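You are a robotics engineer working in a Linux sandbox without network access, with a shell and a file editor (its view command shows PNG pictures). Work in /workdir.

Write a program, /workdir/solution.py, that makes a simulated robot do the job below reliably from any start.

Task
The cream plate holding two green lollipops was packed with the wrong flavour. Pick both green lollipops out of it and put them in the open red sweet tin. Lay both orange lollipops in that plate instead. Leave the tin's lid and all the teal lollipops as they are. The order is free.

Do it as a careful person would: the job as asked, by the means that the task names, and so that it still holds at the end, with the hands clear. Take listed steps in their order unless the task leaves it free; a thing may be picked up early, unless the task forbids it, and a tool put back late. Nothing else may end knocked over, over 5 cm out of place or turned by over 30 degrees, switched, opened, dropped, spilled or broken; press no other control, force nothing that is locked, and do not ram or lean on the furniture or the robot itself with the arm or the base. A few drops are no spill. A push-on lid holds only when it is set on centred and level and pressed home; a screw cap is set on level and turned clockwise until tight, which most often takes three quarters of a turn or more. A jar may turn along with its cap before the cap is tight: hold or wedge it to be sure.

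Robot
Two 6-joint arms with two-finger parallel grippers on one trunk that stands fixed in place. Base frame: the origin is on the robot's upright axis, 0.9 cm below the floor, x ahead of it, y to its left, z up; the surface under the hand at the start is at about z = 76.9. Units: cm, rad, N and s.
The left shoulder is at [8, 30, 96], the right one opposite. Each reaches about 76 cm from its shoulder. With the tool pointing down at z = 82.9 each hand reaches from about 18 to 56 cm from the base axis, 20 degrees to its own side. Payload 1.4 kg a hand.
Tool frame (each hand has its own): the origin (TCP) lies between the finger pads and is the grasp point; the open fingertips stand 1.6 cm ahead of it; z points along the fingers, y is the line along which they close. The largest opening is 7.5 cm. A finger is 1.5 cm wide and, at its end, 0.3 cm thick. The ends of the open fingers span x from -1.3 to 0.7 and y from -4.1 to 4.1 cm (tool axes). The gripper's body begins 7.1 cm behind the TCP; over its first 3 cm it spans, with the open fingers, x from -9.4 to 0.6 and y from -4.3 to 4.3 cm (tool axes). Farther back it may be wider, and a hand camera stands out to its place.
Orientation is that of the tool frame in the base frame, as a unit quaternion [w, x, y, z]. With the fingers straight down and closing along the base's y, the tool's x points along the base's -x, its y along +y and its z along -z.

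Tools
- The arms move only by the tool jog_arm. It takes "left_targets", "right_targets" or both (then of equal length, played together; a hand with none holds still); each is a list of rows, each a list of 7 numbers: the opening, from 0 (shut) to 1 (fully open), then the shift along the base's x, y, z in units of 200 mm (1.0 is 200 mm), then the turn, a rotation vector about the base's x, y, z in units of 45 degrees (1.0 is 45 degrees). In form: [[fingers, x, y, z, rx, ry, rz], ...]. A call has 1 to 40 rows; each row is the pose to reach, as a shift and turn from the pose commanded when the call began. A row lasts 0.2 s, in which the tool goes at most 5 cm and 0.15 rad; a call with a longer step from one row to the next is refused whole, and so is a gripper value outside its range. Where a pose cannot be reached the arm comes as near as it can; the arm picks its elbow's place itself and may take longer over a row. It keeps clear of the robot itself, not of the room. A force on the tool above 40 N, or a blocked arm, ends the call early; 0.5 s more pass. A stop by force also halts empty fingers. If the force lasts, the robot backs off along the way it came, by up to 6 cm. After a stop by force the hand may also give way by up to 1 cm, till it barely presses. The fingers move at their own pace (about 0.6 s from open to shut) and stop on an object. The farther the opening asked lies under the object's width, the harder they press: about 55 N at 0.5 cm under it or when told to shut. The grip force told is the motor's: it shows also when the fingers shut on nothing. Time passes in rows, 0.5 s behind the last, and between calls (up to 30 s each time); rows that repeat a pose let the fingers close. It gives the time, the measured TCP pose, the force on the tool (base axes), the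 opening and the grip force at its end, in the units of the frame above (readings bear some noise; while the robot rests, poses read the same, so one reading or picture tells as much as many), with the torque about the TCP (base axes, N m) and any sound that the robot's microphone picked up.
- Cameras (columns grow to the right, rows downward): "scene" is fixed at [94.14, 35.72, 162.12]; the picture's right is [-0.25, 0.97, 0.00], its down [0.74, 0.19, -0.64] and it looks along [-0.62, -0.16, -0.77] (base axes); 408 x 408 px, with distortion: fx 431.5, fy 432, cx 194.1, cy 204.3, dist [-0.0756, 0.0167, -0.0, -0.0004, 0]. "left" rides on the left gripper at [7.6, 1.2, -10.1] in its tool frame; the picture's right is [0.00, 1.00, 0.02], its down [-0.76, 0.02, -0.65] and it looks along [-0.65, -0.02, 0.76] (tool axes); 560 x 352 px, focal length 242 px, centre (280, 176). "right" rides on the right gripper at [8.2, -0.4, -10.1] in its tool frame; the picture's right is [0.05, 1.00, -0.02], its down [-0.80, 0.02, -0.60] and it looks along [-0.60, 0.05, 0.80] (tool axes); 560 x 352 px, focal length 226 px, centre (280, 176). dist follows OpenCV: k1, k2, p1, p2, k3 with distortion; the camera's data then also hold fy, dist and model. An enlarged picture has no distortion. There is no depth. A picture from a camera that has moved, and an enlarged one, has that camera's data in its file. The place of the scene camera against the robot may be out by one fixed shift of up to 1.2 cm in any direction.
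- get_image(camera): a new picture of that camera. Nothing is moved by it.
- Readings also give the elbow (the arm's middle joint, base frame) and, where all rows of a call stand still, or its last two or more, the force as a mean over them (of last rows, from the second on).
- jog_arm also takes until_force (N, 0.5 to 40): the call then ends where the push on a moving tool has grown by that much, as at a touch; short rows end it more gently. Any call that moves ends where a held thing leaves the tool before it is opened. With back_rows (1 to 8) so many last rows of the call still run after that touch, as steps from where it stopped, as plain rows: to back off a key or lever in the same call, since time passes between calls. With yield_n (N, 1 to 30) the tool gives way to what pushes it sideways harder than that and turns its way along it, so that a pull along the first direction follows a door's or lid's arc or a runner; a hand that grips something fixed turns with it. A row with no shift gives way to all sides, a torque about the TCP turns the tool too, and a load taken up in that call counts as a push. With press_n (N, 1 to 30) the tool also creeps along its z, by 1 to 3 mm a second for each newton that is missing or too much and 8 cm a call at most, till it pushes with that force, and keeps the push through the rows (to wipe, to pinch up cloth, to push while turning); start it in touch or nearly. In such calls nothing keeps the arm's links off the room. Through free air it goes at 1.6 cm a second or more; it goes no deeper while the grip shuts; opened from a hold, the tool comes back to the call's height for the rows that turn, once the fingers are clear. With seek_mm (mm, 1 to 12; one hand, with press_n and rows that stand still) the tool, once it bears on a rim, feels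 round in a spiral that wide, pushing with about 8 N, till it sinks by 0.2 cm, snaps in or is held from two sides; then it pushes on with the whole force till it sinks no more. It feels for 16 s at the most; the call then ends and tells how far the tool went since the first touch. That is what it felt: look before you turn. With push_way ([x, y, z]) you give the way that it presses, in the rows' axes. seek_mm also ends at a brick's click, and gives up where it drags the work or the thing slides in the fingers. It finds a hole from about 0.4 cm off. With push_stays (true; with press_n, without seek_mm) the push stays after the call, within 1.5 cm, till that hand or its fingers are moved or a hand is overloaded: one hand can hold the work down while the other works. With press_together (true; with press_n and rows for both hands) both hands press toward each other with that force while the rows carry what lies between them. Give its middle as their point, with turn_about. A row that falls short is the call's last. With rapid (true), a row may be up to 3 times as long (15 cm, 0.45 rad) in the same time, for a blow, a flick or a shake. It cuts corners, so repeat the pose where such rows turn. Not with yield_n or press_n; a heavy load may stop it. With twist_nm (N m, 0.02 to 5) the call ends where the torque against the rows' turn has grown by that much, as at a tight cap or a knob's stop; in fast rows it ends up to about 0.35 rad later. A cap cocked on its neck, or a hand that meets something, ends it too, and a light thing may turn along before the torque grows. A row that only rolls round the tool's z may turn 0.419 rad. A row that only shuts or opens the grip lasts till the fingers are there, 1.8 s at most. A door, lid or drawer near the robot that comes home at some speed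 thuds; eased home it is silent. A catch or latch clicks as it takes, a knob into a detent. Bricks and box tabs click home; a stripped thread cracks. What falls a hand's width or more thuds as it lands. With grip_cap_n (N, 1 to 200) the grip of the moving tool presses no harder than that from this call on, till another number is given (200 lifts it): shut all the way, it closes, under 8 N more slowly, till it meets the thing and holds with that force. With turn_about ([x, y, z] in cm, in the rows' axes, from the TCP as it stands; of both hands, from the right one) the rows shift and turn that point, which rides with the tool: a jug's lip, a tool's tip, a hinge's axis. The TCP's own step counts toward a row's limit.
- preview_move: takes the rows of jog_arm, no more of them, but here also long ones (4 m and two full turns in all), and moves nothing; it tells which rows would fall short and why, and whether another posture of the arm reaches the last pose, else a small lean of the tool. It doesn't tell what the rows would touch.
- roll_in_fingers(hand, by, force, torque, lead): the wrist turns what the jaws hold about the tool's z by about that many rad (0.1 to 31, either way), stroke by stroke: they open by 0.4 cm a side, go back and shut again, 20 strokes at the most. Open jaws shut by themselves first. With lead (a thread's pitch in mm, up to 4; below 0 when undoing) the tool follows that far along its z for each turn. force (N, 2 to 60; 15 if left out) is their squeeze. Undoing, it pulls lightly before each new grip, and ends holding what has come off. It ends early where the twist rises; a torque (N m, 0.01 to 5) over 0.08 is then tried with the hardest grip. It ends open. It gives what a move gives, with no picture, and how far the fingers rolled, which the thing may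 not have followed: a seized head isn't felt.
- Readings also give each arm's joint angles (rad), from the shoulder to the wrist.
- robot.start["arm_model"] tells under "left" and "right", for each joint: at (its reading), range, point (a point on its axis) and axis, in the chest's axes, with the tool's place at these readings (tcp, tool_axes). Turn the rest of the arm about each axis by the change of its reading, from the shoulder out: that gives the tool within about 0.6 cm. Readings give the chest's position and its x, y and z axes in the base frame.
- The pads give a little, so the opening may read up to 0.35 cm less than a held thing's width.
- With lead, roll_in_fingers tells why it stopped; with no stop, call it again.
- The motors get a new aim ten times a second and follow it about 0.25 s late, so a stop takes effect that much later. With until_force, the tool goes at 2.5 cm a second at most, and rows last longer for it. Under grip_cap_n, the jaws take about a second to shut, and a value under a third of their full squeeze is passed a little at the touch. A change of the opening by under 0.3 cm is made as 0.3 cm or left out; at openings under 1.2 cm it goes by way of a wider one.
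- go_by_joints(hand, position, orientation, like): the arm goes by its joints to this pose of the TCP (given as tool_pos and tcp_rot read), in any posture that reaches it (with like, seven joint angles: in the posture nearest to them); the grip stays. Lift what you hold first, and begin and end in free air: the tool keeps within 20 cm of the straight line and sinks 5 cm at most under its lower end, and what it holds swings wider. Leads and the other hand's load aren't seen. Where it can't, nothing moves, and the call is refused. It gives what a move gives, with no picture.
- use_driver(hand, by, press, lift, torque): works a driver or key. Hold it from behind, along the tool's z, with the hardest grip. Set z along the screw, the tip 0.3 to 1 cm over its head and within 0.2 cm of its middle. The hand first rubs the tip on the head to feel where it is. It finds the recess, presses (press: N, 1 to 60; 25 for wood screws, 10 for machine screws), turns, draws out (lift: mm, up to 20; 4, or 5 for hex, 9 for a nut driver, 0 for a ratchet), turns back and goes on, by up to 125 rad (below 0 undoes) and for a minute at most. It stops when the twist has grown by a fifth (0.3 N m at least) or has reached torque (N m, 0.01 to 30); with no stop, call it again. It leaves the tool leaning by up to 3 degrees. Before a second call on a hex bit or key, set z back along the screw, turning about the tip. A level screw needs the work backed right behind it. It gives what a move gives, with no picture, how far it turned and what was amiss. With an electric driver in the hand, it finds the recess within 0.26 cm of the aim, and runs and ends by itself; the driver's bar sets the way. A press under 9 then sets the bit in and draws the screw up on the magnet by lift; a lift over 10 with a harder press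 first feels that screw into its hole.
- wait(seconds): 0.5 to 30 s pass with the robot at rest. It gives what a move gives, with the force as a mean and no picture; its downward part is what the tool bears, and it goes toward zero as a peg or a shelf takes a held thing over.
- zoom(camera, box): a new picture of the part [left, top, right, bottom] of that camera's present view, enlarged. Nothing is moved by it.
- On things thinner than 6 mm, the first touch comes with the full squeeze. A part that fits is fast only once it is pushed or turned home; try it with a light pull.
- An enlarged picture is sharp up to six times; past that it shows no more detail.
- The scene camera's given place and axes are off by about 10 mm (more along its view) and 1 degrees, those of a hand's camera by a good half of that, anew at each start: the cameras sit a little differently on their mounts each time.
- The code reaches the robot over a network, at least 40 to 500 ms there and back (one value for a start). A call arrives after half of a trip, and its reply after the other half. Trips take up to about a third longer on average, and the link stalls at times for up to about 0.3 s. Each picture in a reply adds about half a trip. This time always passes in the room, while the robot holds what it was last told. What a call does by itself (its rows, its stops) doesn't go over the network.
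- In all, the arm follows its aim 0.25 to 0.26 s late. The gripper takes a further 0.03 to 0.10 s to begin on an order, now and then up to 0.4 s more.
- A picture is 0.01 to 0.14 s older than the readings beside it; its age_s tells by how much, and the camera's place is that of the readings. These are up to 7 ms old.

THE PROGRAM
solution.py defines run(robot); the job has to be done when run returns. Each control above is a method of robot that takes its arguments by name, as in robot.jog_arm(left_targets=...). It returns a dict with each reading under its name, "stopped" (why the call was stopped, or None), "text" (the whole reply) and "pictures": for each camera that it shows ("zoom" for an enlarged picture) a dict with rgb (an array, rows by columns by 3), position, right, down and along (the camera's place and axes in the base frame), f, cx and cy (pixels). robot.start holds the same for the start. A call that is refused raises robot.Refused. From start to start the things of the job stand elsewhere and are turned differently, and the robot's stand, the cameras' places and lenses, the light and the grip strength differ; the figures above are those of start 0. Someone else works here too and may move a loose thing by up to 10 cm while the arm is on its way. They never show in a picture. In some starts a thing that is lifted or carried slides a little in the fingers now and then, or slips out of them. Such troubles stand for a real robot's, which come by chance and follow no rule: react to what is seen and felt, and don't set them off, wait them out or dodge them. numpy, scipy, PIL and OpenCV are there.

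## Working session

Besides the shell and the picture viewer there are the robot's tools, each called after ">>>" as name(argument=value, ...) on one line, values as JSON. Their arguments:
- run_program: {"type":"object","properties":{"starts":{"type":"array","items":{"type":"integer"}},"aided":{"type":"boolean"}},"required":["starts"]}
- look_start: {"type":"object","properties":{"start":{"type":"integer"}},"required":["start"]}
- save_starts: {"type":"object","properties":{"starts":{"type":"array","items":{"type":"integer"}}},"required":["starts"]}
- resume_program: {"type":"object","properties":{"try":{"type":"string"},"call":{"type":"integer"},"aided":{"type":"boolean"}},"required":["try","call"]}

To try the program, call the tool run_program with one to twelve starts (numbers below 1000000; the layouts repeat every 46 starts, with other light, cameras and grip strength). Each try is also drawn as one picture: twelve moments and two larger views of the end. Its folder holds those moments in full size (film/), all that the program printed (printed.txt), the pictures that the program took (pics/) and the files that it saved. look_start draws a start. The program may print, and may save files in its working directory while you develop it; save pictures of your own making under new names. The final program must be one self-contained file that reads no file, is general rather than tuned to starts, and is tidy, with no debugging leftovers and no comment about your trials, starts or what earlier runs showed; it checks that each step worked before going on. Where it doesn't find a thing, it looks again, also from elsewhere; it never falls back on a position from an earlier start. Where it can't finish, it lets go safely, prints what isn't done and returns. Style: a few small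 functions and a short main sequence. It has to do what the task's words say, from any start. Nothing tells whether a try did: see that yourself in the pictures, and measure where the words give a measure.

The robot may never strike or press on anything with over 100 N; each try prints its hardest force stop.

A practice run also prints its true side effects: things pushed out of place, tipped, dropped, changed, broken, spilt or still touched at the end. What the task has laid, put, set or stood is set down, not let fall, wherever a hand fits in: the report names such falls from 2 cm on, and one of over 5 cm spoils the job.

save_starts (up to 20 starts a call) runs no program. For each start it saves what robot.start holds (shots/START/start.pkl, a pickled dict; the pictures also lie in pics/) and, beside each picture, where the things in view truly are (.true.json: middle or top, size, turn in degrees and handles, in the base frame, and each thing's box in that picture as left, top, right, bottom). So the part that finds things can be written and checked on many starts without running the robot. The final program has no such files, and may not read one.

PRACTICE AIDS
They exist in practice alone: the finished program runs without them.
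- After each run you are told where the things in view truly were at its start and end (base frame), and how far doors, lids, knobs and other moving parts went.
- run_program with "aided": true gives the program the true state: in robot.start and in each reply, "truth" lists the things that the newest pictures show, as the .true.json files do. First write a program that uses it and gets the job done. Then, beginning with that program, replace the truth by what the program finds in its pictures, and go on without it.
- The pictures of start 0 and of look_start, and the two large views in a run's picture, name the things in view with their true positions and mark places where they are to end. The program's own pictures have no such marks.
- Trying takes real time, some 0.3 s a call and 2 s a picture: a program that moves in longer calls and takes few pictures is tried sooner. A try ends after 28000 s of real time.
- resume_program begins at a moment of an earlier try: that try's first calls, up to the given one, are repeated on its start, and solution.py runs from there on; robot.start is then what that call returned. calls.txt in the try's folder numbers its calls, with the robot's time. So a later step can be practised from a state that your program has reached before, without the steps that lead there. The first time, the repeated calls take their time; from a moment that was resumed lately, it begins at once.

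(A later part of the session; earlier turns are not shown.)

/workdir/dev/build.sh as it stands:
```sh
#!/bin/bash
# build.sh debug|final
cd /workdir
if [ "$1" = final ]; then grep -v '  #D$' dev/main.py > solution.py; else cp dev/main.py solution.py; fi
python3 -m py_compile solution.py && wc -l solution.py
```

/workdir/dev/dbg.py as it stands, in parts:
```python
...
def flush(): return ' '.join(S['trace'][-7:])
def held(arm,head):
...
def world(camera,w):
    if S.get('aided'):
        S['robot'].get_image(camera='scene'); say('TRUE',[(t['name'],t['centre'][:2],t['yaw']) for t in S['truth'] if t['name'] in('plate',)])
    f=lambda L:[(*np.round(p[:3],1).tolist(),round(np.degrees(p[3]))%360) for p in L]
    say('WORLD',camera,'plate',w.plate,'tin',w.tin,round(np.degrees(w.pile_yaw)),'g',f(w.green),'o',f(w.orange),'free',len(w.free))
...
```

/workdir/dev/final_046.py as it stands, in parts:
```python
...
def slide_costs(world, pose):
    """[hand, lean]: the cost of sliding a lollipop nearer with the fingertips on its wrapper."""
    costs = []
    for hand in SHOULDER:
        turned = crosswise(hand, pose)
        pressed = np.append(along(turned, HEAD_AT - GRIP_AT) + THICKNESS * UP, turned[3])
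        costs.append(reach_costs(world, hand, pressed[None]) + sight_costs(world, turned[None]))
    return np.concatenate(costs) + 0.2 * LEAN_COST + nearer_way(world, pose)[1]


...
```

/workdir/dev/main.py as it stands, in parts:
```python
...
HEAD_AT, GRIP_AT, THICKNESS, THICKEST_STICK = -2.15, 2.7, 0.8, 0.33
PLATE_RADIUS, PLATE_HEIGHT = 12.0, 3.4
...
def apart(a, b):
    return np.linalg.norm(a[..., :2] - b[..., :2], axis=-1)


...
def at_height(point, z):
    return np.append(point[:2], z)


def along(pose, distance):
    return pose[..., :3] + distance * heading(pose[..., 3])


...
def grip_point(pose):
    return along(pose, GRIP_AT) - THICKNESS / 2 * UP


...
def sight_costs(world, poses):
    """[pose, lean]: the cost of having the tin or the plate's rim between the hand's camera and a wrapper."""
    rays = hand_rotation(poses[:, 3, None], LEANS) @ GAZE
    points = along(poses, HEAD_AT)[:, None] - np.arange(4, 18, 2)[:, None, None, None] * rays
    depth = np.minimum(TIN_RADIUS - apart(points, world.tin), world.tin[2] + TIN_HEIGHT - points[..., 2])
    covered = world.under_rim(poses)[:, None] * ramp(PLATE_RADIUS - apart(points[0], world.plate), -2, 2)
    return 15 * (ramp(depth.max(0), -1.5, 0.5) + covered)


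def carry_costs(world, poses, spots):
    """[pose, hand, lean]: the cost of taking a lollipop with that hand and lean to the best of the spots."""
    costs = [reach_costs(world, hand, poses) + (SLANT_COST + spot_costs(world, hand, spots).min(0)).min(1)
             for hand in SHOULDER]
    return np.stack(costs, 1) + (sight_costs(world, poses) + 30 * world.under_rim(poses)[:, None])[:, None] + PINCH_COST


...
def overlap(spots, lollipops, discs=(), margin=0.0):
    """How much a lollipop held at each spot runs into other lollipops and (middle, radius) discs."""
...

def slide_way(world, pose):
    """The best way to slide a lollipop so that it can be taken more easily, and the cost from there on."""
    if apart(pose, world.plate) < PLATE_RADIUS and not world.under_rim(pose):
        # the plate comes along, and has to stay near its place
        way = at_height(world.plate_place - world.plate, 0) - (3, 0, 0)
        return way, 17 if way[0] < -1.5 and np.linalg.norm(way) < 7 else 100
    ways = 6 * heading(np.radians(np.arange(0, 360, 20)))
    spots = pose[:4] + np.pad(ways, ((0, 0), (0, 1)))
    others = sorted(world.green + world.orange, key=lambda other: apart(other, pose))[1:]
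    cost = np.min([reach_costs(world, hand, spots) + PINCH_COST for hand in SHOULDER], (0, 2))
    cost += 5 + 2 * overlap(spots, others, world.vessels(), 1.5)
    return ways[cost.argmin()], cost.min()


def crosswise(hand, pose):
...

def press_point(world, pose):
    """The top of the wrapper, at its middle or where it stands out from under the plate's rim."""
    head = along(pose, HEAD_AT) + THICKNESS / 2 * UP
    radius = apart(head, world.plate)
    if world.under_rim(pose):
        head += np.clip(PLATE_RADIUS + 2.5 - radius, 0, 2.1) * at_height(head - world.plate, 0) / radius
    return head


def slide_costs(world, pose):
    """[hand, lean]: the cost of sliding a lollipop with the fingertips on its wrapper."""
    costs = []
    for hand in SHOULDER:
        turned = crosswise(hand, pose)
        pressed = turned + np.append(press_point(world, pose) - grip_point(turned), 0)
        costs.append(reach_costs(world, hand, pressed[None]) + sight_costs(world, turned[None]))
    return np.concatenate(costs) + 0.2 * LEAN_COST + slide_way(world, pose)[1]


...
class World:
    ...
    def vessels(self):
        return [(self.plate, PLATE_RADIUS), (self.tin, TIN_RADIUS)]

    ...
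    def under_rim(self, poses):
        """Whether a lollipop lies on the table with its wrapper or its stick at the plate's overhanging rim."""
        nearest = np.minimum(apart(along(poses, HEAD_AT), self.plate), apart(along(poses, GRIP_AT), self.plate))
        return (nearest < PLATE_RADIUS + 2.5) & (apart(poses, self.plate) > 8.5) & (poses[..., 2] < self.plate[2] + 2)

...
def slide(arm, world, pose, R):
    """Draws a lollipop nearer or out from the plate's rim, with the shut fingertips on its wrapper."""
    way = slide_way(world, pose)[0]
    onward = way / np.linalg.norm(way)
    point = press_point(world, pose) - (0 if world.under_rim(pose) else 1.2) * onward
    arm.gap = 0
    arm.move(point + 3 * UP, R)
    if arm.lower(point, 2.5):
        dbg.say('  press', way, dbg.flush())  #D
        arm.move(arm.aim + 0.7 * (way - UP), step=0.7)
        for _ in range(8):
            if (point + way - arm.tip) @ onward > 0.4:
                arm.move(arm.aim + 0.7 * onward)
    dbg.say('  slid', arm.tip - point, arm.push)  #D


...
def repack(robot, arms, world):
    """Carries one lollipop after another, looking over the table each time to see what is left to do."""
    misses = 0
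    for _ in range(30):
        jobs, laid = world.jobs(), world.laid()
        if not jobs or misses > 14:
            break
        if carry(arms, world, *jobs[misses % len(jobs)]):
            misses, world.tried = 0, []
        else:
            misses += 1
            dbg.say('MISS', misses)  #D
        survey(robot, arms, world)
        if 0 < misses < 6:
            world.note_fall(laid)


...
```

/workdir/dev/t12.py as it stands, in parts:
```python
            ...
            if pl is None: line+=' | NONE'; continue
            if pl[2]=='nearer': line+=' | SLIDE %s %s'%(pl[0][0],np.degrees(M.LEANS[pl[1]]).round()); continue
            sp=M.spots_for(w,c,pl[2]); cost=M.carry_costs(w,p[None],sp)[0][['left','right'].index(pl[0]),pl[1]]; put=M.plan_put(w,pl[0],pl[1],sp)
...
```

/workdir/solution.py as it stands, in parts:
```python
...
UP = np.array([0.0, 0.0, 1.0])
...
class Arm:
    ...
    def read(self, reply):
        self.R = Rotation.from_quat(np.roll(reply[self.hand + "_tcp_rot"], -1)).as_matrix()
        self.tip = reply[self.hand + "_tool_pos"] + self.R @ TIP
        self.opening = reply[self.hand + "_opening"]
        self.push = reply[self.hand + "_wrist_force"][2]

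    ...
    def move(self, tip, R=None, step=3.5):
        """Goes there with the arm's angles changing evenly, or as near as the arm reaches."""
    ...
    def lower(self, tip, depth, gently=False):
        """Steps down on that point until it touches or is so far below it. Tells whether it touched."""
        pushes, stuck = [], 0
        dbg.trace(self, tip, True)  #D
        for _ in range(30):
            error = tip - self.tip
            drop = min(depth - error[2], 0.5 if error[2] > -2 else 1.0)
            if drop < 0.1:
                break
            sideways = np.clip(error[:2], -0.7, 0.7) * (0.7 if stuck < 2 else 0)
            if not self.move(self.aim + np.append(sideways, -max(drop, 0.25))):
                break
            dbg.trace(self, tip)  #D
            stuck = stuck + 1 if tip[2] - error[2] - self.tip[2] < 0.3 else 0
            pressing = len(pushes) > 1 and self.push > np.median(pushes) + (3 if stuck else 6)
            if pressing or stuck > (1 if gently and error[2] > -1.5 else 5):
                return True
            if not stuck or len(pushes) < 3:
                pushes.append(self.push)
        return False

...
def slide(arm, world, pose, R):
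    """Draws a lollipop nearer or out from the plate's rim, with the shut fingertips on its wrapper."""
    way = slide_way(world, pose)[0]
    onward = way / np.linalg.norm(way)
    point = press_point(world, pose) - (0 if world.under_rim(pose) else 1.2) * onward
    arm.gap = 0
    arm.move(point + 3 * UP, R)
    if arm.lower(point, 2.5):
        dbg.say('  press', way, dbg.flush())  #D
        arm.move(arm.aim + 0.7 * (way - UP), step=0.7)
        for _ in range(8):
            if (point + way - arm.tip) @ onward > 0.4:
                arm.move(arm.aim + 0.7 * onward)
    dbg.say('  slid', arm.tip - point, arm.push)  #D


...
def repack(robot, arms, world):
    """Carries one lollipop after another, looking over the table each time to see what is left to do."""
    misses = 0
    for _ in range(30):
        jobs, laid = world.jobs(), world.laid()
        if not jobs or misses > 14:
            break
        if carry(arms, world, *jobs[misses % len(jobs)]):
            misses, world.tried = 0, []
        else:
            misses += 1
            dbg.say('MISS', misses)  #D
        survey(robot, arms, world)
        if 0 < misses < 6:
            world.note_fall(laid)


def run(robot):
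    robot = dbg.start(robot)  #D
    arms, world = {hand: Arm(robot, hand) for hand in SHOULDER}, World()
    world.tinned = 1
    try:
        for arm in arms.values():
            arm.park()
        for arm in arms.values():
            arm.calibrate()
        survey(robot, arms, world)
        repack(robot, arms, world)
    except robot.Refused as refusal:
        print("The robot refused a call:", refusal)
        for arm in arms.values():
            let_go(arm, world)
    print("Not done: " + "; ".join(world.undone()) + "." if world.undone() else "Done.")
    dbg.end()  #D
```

```bash
cd /workdir && sed -i "s/pl\[2\]=='nearer'/pl[2]=='slide'/" dev/t12.py; cut -c1-250 runs/048_start306/log.txt
```

```text
  331 camera error [-0.38 -0.4   0.64]
  347 camera error [-0.38 -0.71  0.14]
  352 TRUE [('plate', [61.8, 0.8], -109.0)]
  352 WORLD scene plate [61.12 -2.56 76.17] tin [59.87 20.83 75.81] 180 g [] o [(68.5, -27.1, 76.9, 343), (51.2, -23.0, 77.0, 59)] free 31
  361 TRUE [('plate', [61.8, 0.8], -109.0)]
  361 WORLD left plate [61.12 -2.56 76.17] tin [59.87 20.83 75.81] 180 g [(48.7, -4.1, 77.1, 86)] o [(68.5, -27.1, 76.9, 343), (51.2, -23.0, 77.0, 59)] free 31
  371 plan green [48.68 -4.12 77.11  1.5 ] ('right', 137, 'slide') [180.  18.  10.] cost 5.1
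  380   seen far [2.19 4.19 0.2 ] [-1. -3.  1.]
  380   PLATE [1.57 4.32 1.63] q 1.55 None
  380 plan green [50.87  0.08 77.31  1.48] ('right', 151, 'slide') [180.  25.  20.] cost 5.4
  387   seen far [-0.34  0.32  0.06] [ 0. -4. -3.]
  390   seen close [-0.12 -0.4   0.02] [ 0. -4. -3.]
  401   press [-5.64  2.05  0.  ] 1.8/0.2/2.1 1.6/0.5/1.7 0.9/0.0/1.5 0.6/0.1/1.6 0.1/0.0/2.1 -0.2/0.0/2.8 -0.3/0.0/5.7
  410   slid [-5.44  2.99 -0.42] 1.1
  410 MISS 1
  421 TRUE [('plate', [61.8, 0.8], -109.0)]
  421 WORLD scene plate [61.83  0.62 77.48] tin [60.58 24.   77.11] 180 g [] o [(69.2, -23.9, 78.2, 343), (51.9, -19.8, 78.3, 58)] free 28
  430 TRUE [('plate', [61.8, 0.8], -109.0)]
  430 WORLD left plate [61.83  0.62 77.48] tin [60.58 24.   77.11] 180 g [(49.4, -1.0, 78.4, 86)] o [(69.2, -23.9, 78.2, 343), (51.9, -19.8, 78.3, 58)] free 28
  440 plan orange [ 69.2  -23.9   78.23  -0.3 ] ('right', 3, 'slide') [  0.   0. -30.] cost 7.2
  446   seen far [ 1.21  0.26 -0.27] [-2. -6. -2.]
  449   seen close [-0.13  0.23 -0.14] [-0. -5. -2.]
  462   press [-6.  0.  0.] 1.5/0.2/0.5 0.6/0.1/1.1 0.4/0.0/0.8 0.1/0.1/2.7 0.1/0.3/1.9 0.0/0.5/3.4 0.0/0.6/4.8
  470   slid [-5.74  0.07 -0.16] 1.8
  470 MISS 2
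  477 TRUE [('plate', [61.8, 0.8], -109.0)]
  477 WORLD scene plate [62.38  0.85 77.27] tin [61.13 24.23 76.91] 180 g [] o [(52.5, -19.6, 78.2, 59), (65.0, -23.9, 78.0, 344)] free 29
  486 TRUE [('plate', [61.8, 0.8], -109.0)]
  486 WORLD left plate [62.38  0.85 77.27] tin [61.13 24.23 76.91] 180 g [(50.0, -0.7, 78.1, 86)] o [(52.5, -19.6, 78.2, 59), (65.0, -23.9, 78.0, 344)] free 29
  496 plan orange [ 65.02 -23.87  78.05  -0.28] ('right', 59, 'plate') [ 0. 30. 10.] cost 3.6
  501   seen far [ 1.3   0.14 -0.71] [-3. -7.  1.]
  501 plan orange [ 66.32 -23.73  77.34   5.95] ('right', 60, 'plate') [ 0. 30. 20.] cost 4.2
  507   seen far [-0.25 -0.28  0.05] [-0. -6. -0.]
  510   seen close [-0.39  0.26 -0.13] [ 1. -6.  1.]
  518   touch q 1.30 [ 0.23  0.58 -0.66] 4.0/0.3/0.9 3.1/0.2/1.5 2.4/0.2/1.8 1.4/0.1/1.5 1.0/0.1/2.2 0.7/0.1/3.4 0.6/0.0/6.2
  522   shut [-0.07 -0.18  0.77] F 4.4 opening 0.15 4.0/0.3/0.9 3.1/0.2/1.5 2.4/0.2/1.8 1.4/0.1/1.5 1.0/0.1/2.2 0.7/0.1/3.4 0.6/0.0/6.2
  524   lifted 0.15 | true-head [-1.76 -0.41 -2.02] yaw -16.0 tilt 5
  529   scene plate [ 0.09 -0.03  0.09] q 1.71
  529   PLATE None q 1.05 yaw 330 lean [ 0. 30. 20.] cost 0.8
  533   over yaw 330 lean [ 0. 30. 20.] cost 0.8 | true-head [-1.87 -1.05 -2.26] yaw -27.0 tilt 5 on plate [-4.22 -3.02  5.4 ]
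  546   down [-0.92 -0.46  1.43] 0.15 4.8/0.1/0.1 4.4/0.3/1.9 2.3/0.2/0.3 2.1/0.1/1.1 1.3/0.3/1.0 1.2/0.4/3.3 1.1/0.4/4.2 | true-head [-1.6  -0.91 -2.  ] yaw -27.0 tilt 13 on plate [-4.22 -2.82  1.7 ]
  558 TRUE [('plate', [61.5, 0.6], -110.0)]
  558 WORLD scene plate [62.44  0.77 76.89] tin [61.45 24.3  76.51] 180 g [] o [(61.0, -2.3, 77.7, 335), (52.8, -19.5, 77.8, 59)] free 29
  567 TRUE [('plate', [61.5, 0.6], -110.0)]
  567 WORLD left plate [62.44  0.77 76.89] tin [61.45 24.3  76.51] 180 g [(50.4, -0.8, 77.7, 85)] o [(61.0, -2.3, 77.7, 335), (52.8, -19.5, 77.8, 59)] free 29
  577 plan green [50.43 -0.77 77.69  1.49] ('right', 112, 'slide') [180.   0.  20.] cost 5.2
  585   seen far [ 0.51  0.56 -0.28] [ 1. -2. -0.]
  589   seen close [-0.07 -0.36 -0.45] [-1. -1. -2.]
  598   press [-4.6   3.86  0.  ] 2.0/0.7/-2.0 2.5/0.0/0.3 2.1/0.5/2.0 0.9/0.0/0.9 0.5/0.1/1.2 0.2/0.1/2.8 0.2/0.1/5.5
  607   slid [-4.62  5.01 -0.25] 4.5
  607 MISS 1
  617 TRUE [('plate', [61.5, 0.6], -110.0)]
  617 WORLD scene plate [62.82  1.06 76.14] tin [61.9  24.51 75.78] 180 g [] o [(61.4, -2.1, 76.9, 335), (53.2, -19.3, 77.0, 58)] free 29
  626 TRUE [('plate', [61.5, 0.6], -110.0)]
  626 WORLD left plate [62.82  1.06 76.14] tin [61.9  24.51 75.78] 180 g [(50.0, 2.1, 77.5, 85)] o [(61.4, -2.1, 76.9, 335), (53.2, -19.3, 77.0, 58)] free 29
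  635 plan orange [ 53.24 -19.33  77.02   1.02] ('right', 17, 'plate') [  0.  10. -20.] cost 3.3
  640   seen far [-0.34  0.12  0.17] [-3. -4. -1.]
  642   seen close [-0.62  0.47 -0.54] [-0. -2. -1.]
  651   touch q 1.40 [-0.3   0.56 -0.41] 3.8/0.3/-0.3 2.5/0.4/0.9 1.5/0.3/1.0 1.2/0.1/1.6 1.0/0.4/1.6 0.4/0.1/1.5 0.3/0.1/4.6
  655   shut [ 0.51 -1.05  0.66] F 4.1 opening 0.15 3.8/0.3/-0.3 2.5/0.4/0.9 1.5/0.3/1.0 1.2/0.1/1.6 1.0/0.4/1.6 0.4/0.1/1.5 0.3/0.1/4.6
  656   lifted 0.15 | true-head [ 0.29 -1.17 -1.25] yaw 58.0 tilt 5
  662   scene plate [ 0.07 -0.07  0.13] q 1.73
  662   PLATE None q 0.97 yaw 135 lean [  0.  10. -38.] cost 2.3
  666   over yaw 135 lean [  0.  10. -38.] cost 2.3 | true-head [ 0.17 -0.57 -2.27] yaw 137.0 tilt 17 on plate [4.27 0.93 5.3 ]
  681   down [-0.21  0.01  1.92] 0.13 3.2/0.0/0.8 2.3/0.1/3.2 1.9/0.2/3.3 1.9/0.5/3.2 1.9/0.7/2.6 1.8/0.7/4.0 1.7/0.7/6.8 | true-head [ 0.31 -0.84 -2.17] yaw 134.0 tilt 9 on plate [3.79 0.55 1.  ]
  694 TRUE [('plate', [61.9, 0.9], -111.0)]
  694 WORLD scene plate [62.73  1.55 75.92] tin [61.42 24.79 75.59] 180 g [] o [(64.7, 3.7, 76.8, 135), (61.3, -1.5, 76.7, 334)] free 28
  702 TRUE [('plate', [61.9, 0.9], -111.0)]
  702 WORLD left plate [62.73  1.55 75.92] tin [61.42 24.79 75.59] 180 g [(49.5, 2.4, 77.5, 85)] o [(64.7, 3.7, 76.8, 135), (61.3, -1.5, 76.7, 334)] free 28
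  712 plan green [49.51  2.45 77.47  1.49] ('left', 5, 'slide') [  0.   0. -10.] cost 5.0
  720   seen far [-0.38 -2.43 -1.44] [-1. -0.  3.]
  723   seen close [0.11 0.19 0.27] [ 1. -1.  0.]
  733   press [-3.   5.2  0. ] 2.6/0.1/1.4 2.1/0.3/1.2 0.9/0.1/1.6 0.5/0.0/1.3 0.3/0.0/3.5 0.0/0.1/2.8 -0.0/0.1/4.5
  742   slid [-2.45  5.29 -0.14] 3.4
  742 MISS 1
  750 TRUE [('plate', [61.9, 0.9], -111.0)]
  750 WORLD scene plate [62.51 -0.68 74.76] tin [61.16 22.55 74.42] 180 g [(48.1, 3.7, 75.5, 87)] o [(64.5, 1.5, 75.6, 135), (61.1, -3.8, 75.5, 334)] free 30
  750 plan green [48.11  3.67 75.55  1.52] ('left', 136, 'tin') [180.  18.   0.] cost 0.5
  760   seen far [-0.57  1.44  0.93] [-2. -0. -0.]
  763   seen close [ 0.08 -0.12 -0.04] [-0. -0. -0.]
  772   touch q 0.88 [-0.12  0.21 -0.25] 2.5/0.3/2.1 1.4/0.2/1.3 1.0/0.2/1.4 0.5/0.0/0.7 0.0/0.1/3.5 -0.0/0.0/3.9 -0.1/0.1/7.7
  776   shut [ 0.04 -0.25  0.26] F 6.4 opening 0.15 2.5/0.3/2.1 1.4/0.2/1.3 1.0/0.2/1.4 0.5/0.0/0.7 0.0/0.1/3.5 -0.0/0.0/3.9 -0.1/0.1/7.7
  777   lifted 0.15 | true-head [ 0.2   0.38 -0.26] yaw 89.0 tilt 2
  783   scene tin [-0.06  0.06 -0.08] q 1.34
  783   aim 16.0 [-0.07  0.2  -0.17] q 1.50
  783   pale 0.91
  786   aim 11.5 [ 0.   -0.17  0.21] q 1.58
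  786   pale 0.87
  786   over yaw 180 lean [180.  18.   0.] cost 0.1 | true-head [0.09 0.15 0.  ] yaw -177.0 tilt 1 in tin [1.55 0.01 9.9 ]
  795   down [ 0.05 -0.03  0.44] 0.15 3.8/0.1/0.7 2.7/0.0/0.7 2.0/0.0/2.0 1.8/0.1/1.3 1.4/0.1/2.3 1.0/0.1/1.6 0.4/0.1/0.5 | true-head [ 0.16  0.25 -0.02] yaw -177.0 tilt 1 in tin [1.95 0.21 5.6 ]
  804 TRUE [('plate', [61.9, 0.9], -111.0)]
  804 WORLD scene plate [61.93  0.66 75.69] tin [60.61 23.88 75.38] 180 g [] o [(63.9, 2.8, 76.5, 135), (60.5, -2.4, 76.5, 334)] free 28
```

```bash
cd /workdir && dev/build.sh debug && python3 - <<'E'
s=open('solution.py').read()
s=s.replace("    try:\n","    world.tinned = 1\n    try:\n")
s=s.replace("        dbg.say('  press', way, dbg.flush())  #D\n","        dbg.say('  press', way, dbg.flush(), dbg.held(arm, np.zeros(3)))  #D\n        arm.move(arm.aim + 0.35 * way - 0.7*UP, step=0.7); dbg.say('  half', dbg.held(arm, np.zeros(3)), arm.push); arm.aim_skip=1\n")
s=s.replace("arm.move(arm.aim + 0.7 * (way - UP), step=0.7)","arm.move(arm.aim + 0.35 * way, step=0.7)")
s=s.replace("dbg.say('  slid', arm.tip - point, arm.push)","dbg.say('  slid', arm.tip - point, arm.push, dbg.held(arm, np.zeros(3)))")
s=s.replace("jobs[misses % len(jobs)]","jobs[0]").replace("for _ in range(30):\n        jobs","for _ in range(2):\n        jobs")
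open('solution.py','w').write(s)
E
```

```text
1033 solution.py
```

>>> resume_program(try="046_start306", call=220, aided=true)

```text
start 306: the program ran to its end; ended at 502 s after 125 calls; force stops 0; side effects: none; picture: runs/049_start306/film.png
truly, at the start (base frame, cm): lollipop middle [63.1, 1.4, 76.9], turned -27.0 degrees; lollipop middle [61.1, -3.4, 76.9], turned -22.0 degrees; lollipop middle [51.9, -19.8, 76.2], turned 59.0 degrees; plate middle [60.7, -0.4, 77.5], turned -112.0 degrees; lollipop middle [69.1, -23.6, 76.2], turned -16.0 degrees; sweet tin middle [60.3, 23.9, 79.8], turned -93.0 degrees
truly, at the end (base frame, cm): lollipop middle [50.1, -1.6, 76.2], turned 87.0 degrees; lollipop middle [59.8, 24.0, 80.6], turned 173.0 degrees; lollipop middle [51.9, -19.8, 76.2], turned 59.0 degrees; plate middle [60.7, 1.7, 77.5], turned -95.0 degrees; lollipop middle [69.1, -23.6, 76.2], turned -16.0 degrees; lollipop gift pack middle [36.4, -69.4, 89.8], turned -50.0 degrees; lollipop gift pack middle [37.1, -69.2, 85.8], turned 135.0 degrees; lollipop gift pack middle [37.6, -68.9, 81.8], turned -55.0 degrees; lollipop gift pack middle [37.8, -68.9, 77.8], turned 135.0 degrees; sweet tin middle [60.3, 23.9, 79.8], turned -93.0 degrees; lollipop middle [60.5, 25.2, 79.8], turned 137.0 degrees; lollipop middle [60.5, 22.5, 79.0], turned -138.0 degrees
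Not done: not both green lollipops are known to be in the tin; not both orange lollipops are seen in the plate.
t 502.0
```

```bash
cd /workdir && cut -c1-250 runs/049_start306/log.txt; python3 dev/scenes.py runs/049_start306 0 0 1 352 960 hand
```

```text
  331 camera error [-0.43 -0.38  0.64]
  346 camera error [-0.41 -0.72  0.11]
  352 TRUE [('plate', [61.8, 0.8], -109.0)]
  352 WORLD scene plate [61.12 -2.56 76.18] tin [59.86 20.83 75.8 ] 185 g [] o [(68.5, -27.1, 76.9, 343), (51.2, -23.0, 77.1, 59)] free 31
  361 TRUE [('plate', [61.8, 0.8], -109.0)]
  361 WORLD left plate [61.12 -2.56 76.18] tin [59.86 20.83 75.8 ] 185 g [(48.6, -4.0, 77.1, 86)] o [(68.5, -27.1, 76.9, 343), (51.2, -23.0, 77.1, 59)] free 31
  371 plan green [48.6  -4.   77.13  1.49] ('right', 137, 'slide') [180.  18.  10.] cost 5.1
  380   seen far [2.31 4.01 0.13] [-1. -3.  1.]
  380   PLATE [1.52 4.2  1.64] q 1.56 None
  380 plan green [50.91  0.01 77.26  1.47] ('right', 126, 'slide') [180.  10.  30.] cost 5.5
  387   seen far [-0.16 -0.11  0.63] [ 1. -4. -3.]
  390   seen close [-0.3  -0.25  0.03] [ 1. -4. -3.]
  400   press [-5.64  2.05  0.  ] 2.3/0.1/2.2 1.5/0.4/0.6 0.9/0.1/1.5 0.4/0.0/2.0 -0.1/0.0/0.9 -0.5/0.1/2.7 -0.5/0.1/6.9 | true-head [ 1.73 -0.92 -1.38] yaw 89.0 tilt 9
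  402   half | true-head [ 2.02 -1.4  -1.33] yaw 89.0 tilt 12 6.8
  410   slid [-5.11  2.71 -0.58] 1.3 | true-head [ 6.91 -3.68 -1.54] yaw 89.0 tilt 0
  410 MISS 1
  421 TRUE [('plate', [61.8, 0.8], -109.0)]
  421 WORLD scene plate [61.8   0.23 78.06] tin [60.54 23.63 77.7 ] 185 g [] o [(69.2, -24.3, 78.8, 343), (51.9, -20.2, 78.9, 59)] free 29
  430 TRUE [('plate', [61.8, 0.8], -109.0)]
  430 WORLD left plate [61.8   0.23 78.06] tin [60.54 23.63 77.7 ] 185 g [(49.5, -1.2, 79.0, 85)] o [(69.2, -24.3, 78.8, 343), (51.9, -20.2, 78.9, 59)] free 29
  440 plan green [49.48 -1.24 78.96  1.49] ('right', 137, 'slide') [180.  18.  10.] cost 5.1
  449   seen far [ 1.62  1.23 -1.77] [-1. -3. -0.]
  452   seen close [-0.13 -0.23 -0.52] [ 0. -2. -1.]
  462   press [-4.6   3.86  0.  ] 2.4/0.2/-0.1 2.1/0.1/-0.6 1.3/0.1/0.7 1.1/0.1/1.3 0.7/0.1/2.1 0.4/0.0/2.5 0.4/0.1/4.7 | true-head [ 0.72 -1.13 -1.26] yaw 89.0 tilt 0 on plate [-10.64  -5.55   0.4 ]
  464   half | true-head [ 0.96 -1.53 -1.17] yaw 89.0 tilt 2 on plate [-10.64  -5.55   0.5 ] 7.6
  472   slid [-3.93  4.08 -0.17] 3.6 | true-head [ 4.56 -5.05 -0.7 ] yaw 87.0 tilt 0
  472 MISS 2
  484 TRUE [('plate', [60.7, 1.7], -95.0)]
  484 WORLD scene plate [62.2   2.2  75.73] tin [62.04 24.62 75.42] 185 g [] o [(70.6, -23.3, 76.5, 343), (53.3, -19.2, 76.6, 58)] free 29
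  492 TRUE [('plate', [60.7, 1.7], -95.0)]
  492 WORLD left plate [62.2   2.2  75.73] tin [62.04 24.62 75.42] 185 g [(50.9, 0.0, 76.8, 83)] o [(70.6, -23.3, 76.5, 343), (53.3, -19.2, 76.6, 58)] free 29
0Traceback (most recent call last):
  File "/workdir/dev/scenes.py", line 18, in <module>
    cv2.imwrite('/workdir/dev/m.png',np.vstack([np.hstack(L[i:i+6]) for i in range(0,len(L),6)]))
                                     ~~~~~~~~~^^^^^^^^^^^^^^^^^^^^^^^^^^^^^^^^^^^^^^^^^^^^^^^^^^
    return _nx.concatenate(arrs, 0, dtype=dtype, casting=casting)
           ~~~~~~~~~~~~~~~^^^^^^^^^^^^^^^^^^^^^^^^^^^^^^^^^^^^^^^
ValueError: need at least one array to concatenate
```

View /workdir/dev/m.png

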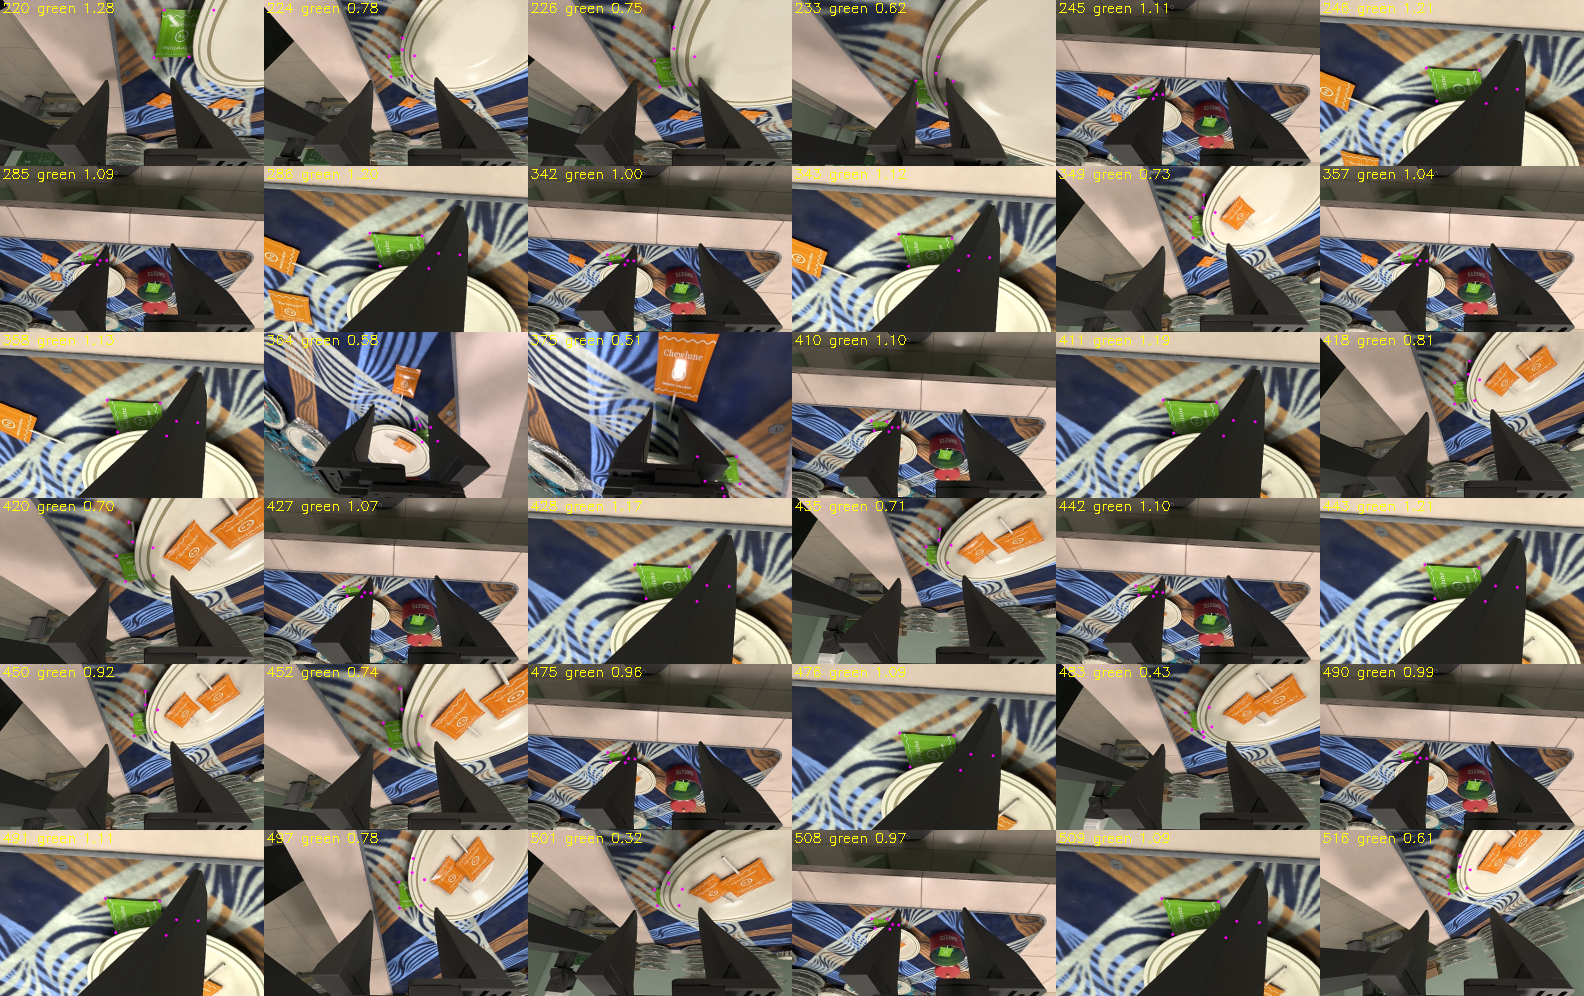

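```bash
cd /workdir && cat > dev/hands.py <<'E'
import sys,glob,cv2,numpy as np
# hands.py run camera first count
P=sorted(glob.glob(sys.argv[1]+'/pics/*_%s.png'%sys.argv[2]),key=lambda p:int(p.split('/')[-1].split('_')[0])); a,n=map(int,sys.argv[3:5]); print(len(P)); L=[]
for p in P[a:][:n]:
    im=cv2.resize(cv2.imread(p),(400,251),interpolation=cv2.INTER_AREA); cv2.putText(im,p.split('/')[-1],(2,14),0,0.5,(0,255,255),1); L.append(im)
while len(L)%4: L.append(0*L[0])
cv2.imwrite('/workdir/dev/m.png',np.vstack([np.hstack(L[i:i+4]) for i in range(0,len(L),4)]))
E
python3 dev/hands.py runs/049_start306 right -11 11
```

```text
16
```

View /workdir/dev/m.png

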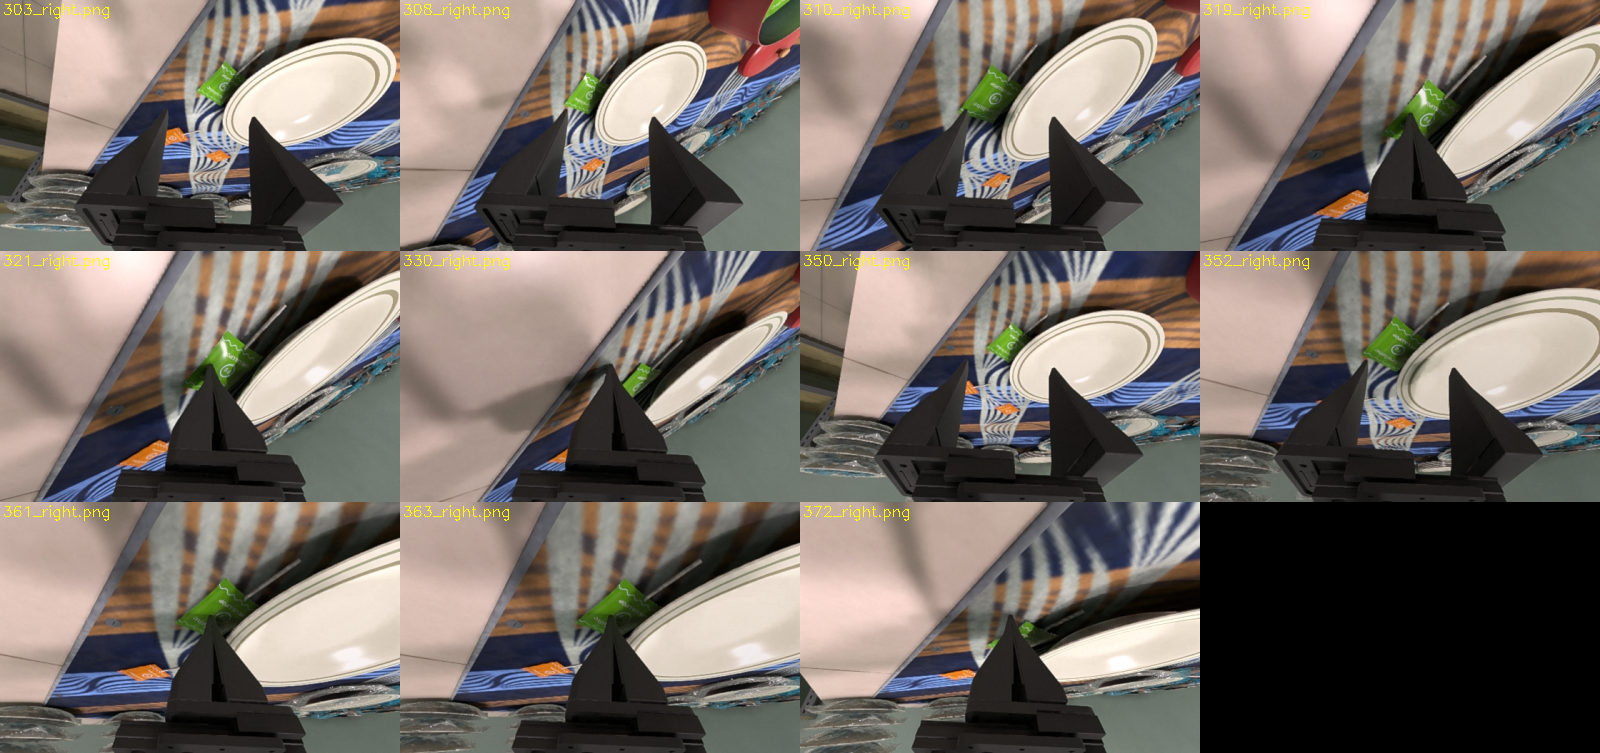

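```bash
cd /workdir && python3 - <<'E'
s=open('dev/main.py').read()
def rep(a,b,n=1):
    global s
    assert s.count(a)==n,(a,s.count(a))
    s=s.replace(a,b)
a=s.index('def press_point'); b=s.index('def slide_costs')
s=s[:a]+s[b:]
rep('''        pressed = turned + np.append(press_point(world, pose) - grip_point(turned), 0)
''','''        pressed = np.append(along(turned, HEAD_AT - GRIP_AT) + THICKNESS * UP, turned[3])
''')
rep('''def slide_way(world, pose):''','''def press_point(world, pose, way):
    """On the wrapper behind the sweet, which the fingertips then push that way, but clear of the plate's rim."""
    head, onward = along(pose, HEAD_AT) + THICKNESS / 2 * UP, way / np.linalg.norm(way)
    if not world.under_rim(pose):
        return head - 1.2 * onward
    point = head - 1.8 * onward
    radius = apart(point, world.plate)
    return point + np.clip(PLATE_RADIUS + 1.7 - radius, 0, 1.5) * at_height(point - world.plate, 0) / radius


def slide_way(world, pose):''')
rep('''    cost += 5 + 2 * overlap(spots, others, world.vessels(), 1.5)
''','''    cost += 5 + 2 * overlap(spots, others, world.vessels(), 1.5)
    if world.under_rim(pose):
        cost += [100 * ((along(pose, HEAD_AT) - press_point(world, pose, way)) @ way < 7) for way in ways]
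''')
rep('''    onward = way / np.linalg.norm(way)
    point = press_point(world, pose) - (0 if world.under_rim(pose) else 1.2) * onward
''','''    point, onward = press_point(world, pose, way), way / np.linalg.norm(way)
''')
rep("30 * world.under_rim","45 * world.under_rim")
rep("world.plate), -2, 2)","world.plate), -3, 2)")
open('dev/main.py','w').write(s)
E
cat > dev/rimtest.sh <<'E'
cd /workdir; dev/build.sh debug; python3 - <<'F'
s=open('solution.py').read()
s=s.replace("    try:\n","    world.tinned = 1\n    try:\n")
s=s.replace("dbg.say('  press', way, dbg.flush())","dbg.say('  press', way, point - along(pose, HEAD_AT), dbg.flush(), dbg.held(arm, np.zeros(3)))")
s=s.replace("dbg.say('  slid', arm.tip - point, arm.push)","dbg.say('  slid', arm.tip - point, arm.push, dbg.held(arm, np.zeros(3)))")
s=s.replace("jobs[misses % len(jobs)]","jobs[0]").replace("if not jobs or misses > 14","if not world.green or misses > 4")
open('solution.py','w').write(s)
F
E
bash dev/rimtest.sh
```

```text
1035 solution.py
```

>>> resume_program(try="046_start306", call=220, aided=true)

```text
start 306: the program ran to its end; ended at 520 s after 150 calls; force stops 0; side effects: none; picture: runs/050_start306/film.png
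truly, at the start (base frame, cm): lollipop middle [63.1, 1.4, 76.9], turned -27.0 degrees; lollipop middle [61.1, -3.4, 76.9], turned -22.0 degrees; lollipop middle [51.9, -19.8, 76.2], turned 59.0 degrees; plate middle [60.7, -0.4, 77.5], turned -112.0 degrees; lollipop middle [69.1, -23.6, 76.2], turned -16.0 degrees; sweet tin middle [60.3, 23.9, 79.8], turned -93.0 degrees
truly, at the end (base frame, cm): lollipop middle [59.8, 24.1, 81.4], turned -177.0 degrees; lollipop middle [59.8, 23.9, 80.6], turned 173.0 degrees; lollipop middle [51.9, -19.8, 76.2], turned 59.0 degrees; plate middle [62.0, 1.0, 77.5], turned -110.0 degrees; lollipop middle [69.1, -23.6, 76.2], turned -16.0 degrees; lollipop gift pack middle [36.4, -69.4, 89.8], turned -50.0 degrees; lollipop gift pack middle [37.1, -69.2, 85.8], turned 135.0 degrees; lollipop gift pack middle [37.6, -68.9, 81.8], turned -55.0 degrees; lollipop gift pack middle [37.8, -68.9, 77.8], turned 135.0 degrees; sweet tin middle [60.3, 23.9, 79.8], turned -93.0 degrees; lollipop middle [60.6, 25.1, 79.8], turned 137.0 degrees
Not done: not both orange lollipops are seen in the plate.
t 515.5
```

```bash
cd /workdir && grep -v "WORLD scene" runs/050_start306/log.txt | cut -c1-250
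```

```text
  331 camera error [-0.43 -0.38  0.63]
  347 camera error [-0.43 -0.73  0.14]
  352 TRUE [('plate', [61.8, 0.8], -109.0)]
  361 TRUE [('plate', [61.8, 0.8], -109.0)]
  361 WORLD left plate [61.12 -2.56 76.18] tin [59.85 20.84 75.79] 185 g [(48.5, -4.0, 77.2, 86)] o [(68.5, -27.1, 76.9, 343), (51.2, -23.0, 77.1, 59)] free 31
  370 plan green [48.53 -3.96 77.25  1.5 ] ('left', 17, 'slide') [  0.  10. -20.] cost 6.7
  379   seen far [ 1.13  1.67 -0.65] [ 1. -2. -1.]
  382   seen close [ 0.03  0.19 -0.27] [ 0. -2.  0.]
  392   press [-3.   5.2  0. ] [ 0.13 -1.89  0.4 ] 1.8/0.1/0.1 1.3/0.0/0.5 1.0/0.2/1.8 0.6/0.3/0.6 0.4/0.4/2.4 -0.1/0.4/2.7 -0.1/0.5/4.4 | true-head [0.13 2.41 0.35] yaw 89.0 tilt 12
  400   slid [-2.39  5.57 -0.19] 1.6 | true-head [ 0.43  2.23 -0.25] yaw 83.0 tilt 0
  400 MISS 1
  410 TRUE [('plate', [61.9, 1.0], -109.0)]
  410 plan green [48.48  2.62 76.03  1.38] ('right', 137, 'slide') [180.  18.  10.] cost 5.2
  424   seen far [-0.03  3.47  1.57] [-1. -5. -5.]
  427   seen close [ 0.37 -0.09 -0.46] [-0. -5. -4.]
  436   press [-1.04  5.91  0.  ] [ 0.31 -1.77  0.4 ] 2.1/0.2/0.2 1.3/0.1/0.6 1.0/0.1/1.6 0.7/0.2/1.3 0.1/0.1/2.0 0.0/0.1/2.8 -0.0/0.1/4.7 | true-head [-1.18 -0.1  -1.22] yaw 81.0 tilt 0
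  443   slid [0.39 5.98 0.28] 5.2 | true-head [-1.8  -0.83 -1.61] yaw 81.0 tilt 0
  443 MISS 2
  454 TRUE [('plate', [62.0, 1.0], -110.0)]
  454 plan green [48.38 11.41 77.12  1.41] ('left', 136, 'tin') [180.  18.   0.] cost 1.0
  464   seen far [-1.04 -2.01 -0.65] [-4. -0. -0.]
  464 plan green [47.34  9.4  76.47  1.34] ('left', 137, 'tin') [180.  18.  10.] cost 1.3
  468   seen far [0.22 0.06 0.17] [ 0. -1. -0.]
  471   seen close [ 0.07 -0.38 -0.2 ] [ 0. -1. -0.]
  479   touch q 0.91 [ 0.18  0.12 -0.18] 2.9/0.2/1.1 2.1/0.1/0.1 1.4/0.3/2.0 1.0/0.1/1.0 0.5/0.0/1.5 -0.0/0.1/3.6 -0.0/0.0/6.2
  484   shut [-0.31 -0.17  0.2 ] F 5.8 opening 0.15 2.9/0.2/1.1 2.1/0.1/0.1 1.4/0.3/2.0 1.0/0.1/1.0 0.5/0.0/1.5 -0.0/0.1/3.6 -0.0/0.0/6.2
  485   lifted 0.15 | true-head [-0.16 -0.04 -0.31] yaw 81.0 tilt 1
  491   scene tin [-0.06  0.08 -0.07] q 1.33
  491   aim 16.0 [ 0.03  0.39 -0.13] q 1.46
  491   pale 0.91
  494   aim 11.5 [-0.06 -0.19  0.39] q 1.55
  494   pale 0.88
  494   over yaw 180 lean [180.  18.   0.] cost 0.6 | true-head [ 0.46  0.09 -0.19] yaw -176.0 tilt 9 in tin [1.94 0.15 9.8 ]
  506   down [-0.5  0.1  0.9] 0.15 3.5/0.1/1.4 2.6/0.0/0.8 1.8/0.1/0.6 1.3/0.0/0.5 0.8/0.1/1.3 0.8/0.2/1.4 0.5/0.1/2.2 | true-head [ 0.41  0.13 -0.16] yaw -176.0 tilt 8 in tin [1.64 0.35 6.  ]
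  516 TRUE [('plate', [62.0, 1.0], -110.0)]
```

>>> resume_program(try="046_start306", call=215, aided=true)

```text
start 306: the program ran to its end; ended at 457 s after 116 calls; force stops 0; side effects: none; picture: runs/051_start306/film.png
truly, at the start (base frame, cm): lollipop middle [63.1, 1.4, 76.9], turned -27.0 degrees; lollipop middle [61.1, -3.4, 76.9], turned -22.0 degrees; lollipop middle [51.9, -19.8, 76.2], turned 59.0 degrees; plate middle [60.7, -0.4, 77.5], turned -112.0 degrees; lollipop middle [69.1, -23.6, 76.2], turned -16.0 degrees; sweet tin middle [60.3, 23.9, 79.8], turned -93.0 degrees
truly, at the end (base frame, cm): lollipop middle [60.1, 24.0, 81.4], turned -176.0 degrees; lollipop middle [59.8, 24.0, 80.6], turned 174.0 degrees; lollipop middle [51.9, -19.8, 76.2], turned 59.0 degrees; plate middle [62.6, 0.1, 77.5], turned -119.0 degrees; lollipop middle [69.1, -23.6, 76.2], turned -16.0 degrees; lollipop gift pack middle [36.4, -69.4, 89.8], turned -50.0 degrees; lollipop gift pack middle [37.1, -69.2, 85.8], turned 135.0 degrees; lollipop gift pack middle [37.6, -68.9, 81.8], turned -55.0 degrees; lollipop gift pack middle [37.8, -68.9, 77.8], turned 135.0 degrees; sweet tin middle [60.3, 23.9, 79.8], turned -93.0 degrees
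Not done: not both orange lollipops are seen in the plate.
t 453.4
```

>>> resume_program(try="046_start306", call=520, aided=true)

```text
start 306: the program ran to its end; ended at 983 s after 143 calls; force stops 0; side effects: plate was pushed out of place; picture: runs/052_start306/film.png
truly, at the start (base frame, cm): lollipop middle [63.1, 1.4, 76.9], turned -27.0 degrees; lollipop middle [61.1, -3.4, 76.9], turned -22.0 degrees; lollipop middle [51.9, -19.8, 76.2], turned 59.0 degrees; plate middle [60.7, -0.4, 77.5], turned -112.0 degrees; lollipop middle [69.1, -23.6, 76.2], turned -16.0 degrees; sweet tin middle [60.3, 23.9, 79.8], turned -93.0 degrees
truly, at the end (base frame, cm): lollipop middle [59.8, 24.1, 81.4], turned -176.0 degrees; lollipop middle [59.8, 24.0, 80.6], turned 173.0 degrees; lollipop middle [61.5, -0.7, 76.9], turned 113.0 degrees; plate middle [60.9, -2.9, 77.5], turned -152.0 degrees; lollipop middle [58.4, -4.6, 76.8], turned -70.0 degrees; lollipop gift pack middle [36.4, -69.4, 89.8], turned -50.0 degrees; lollipop gift pack middle [37.1, -69.2, 85.8], turned 135.0 degrees; lollipop gift pack middle [37.6, -68.9, 81.8], turned -55.0 degrees; lollipop gift pack middle [37.8, -68.9, 77.8], turned 135.0 degrees; sweet tin middle [60.3, 23.9, 79.8], turned -93.0 degrees
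Done.
t 979.2
```

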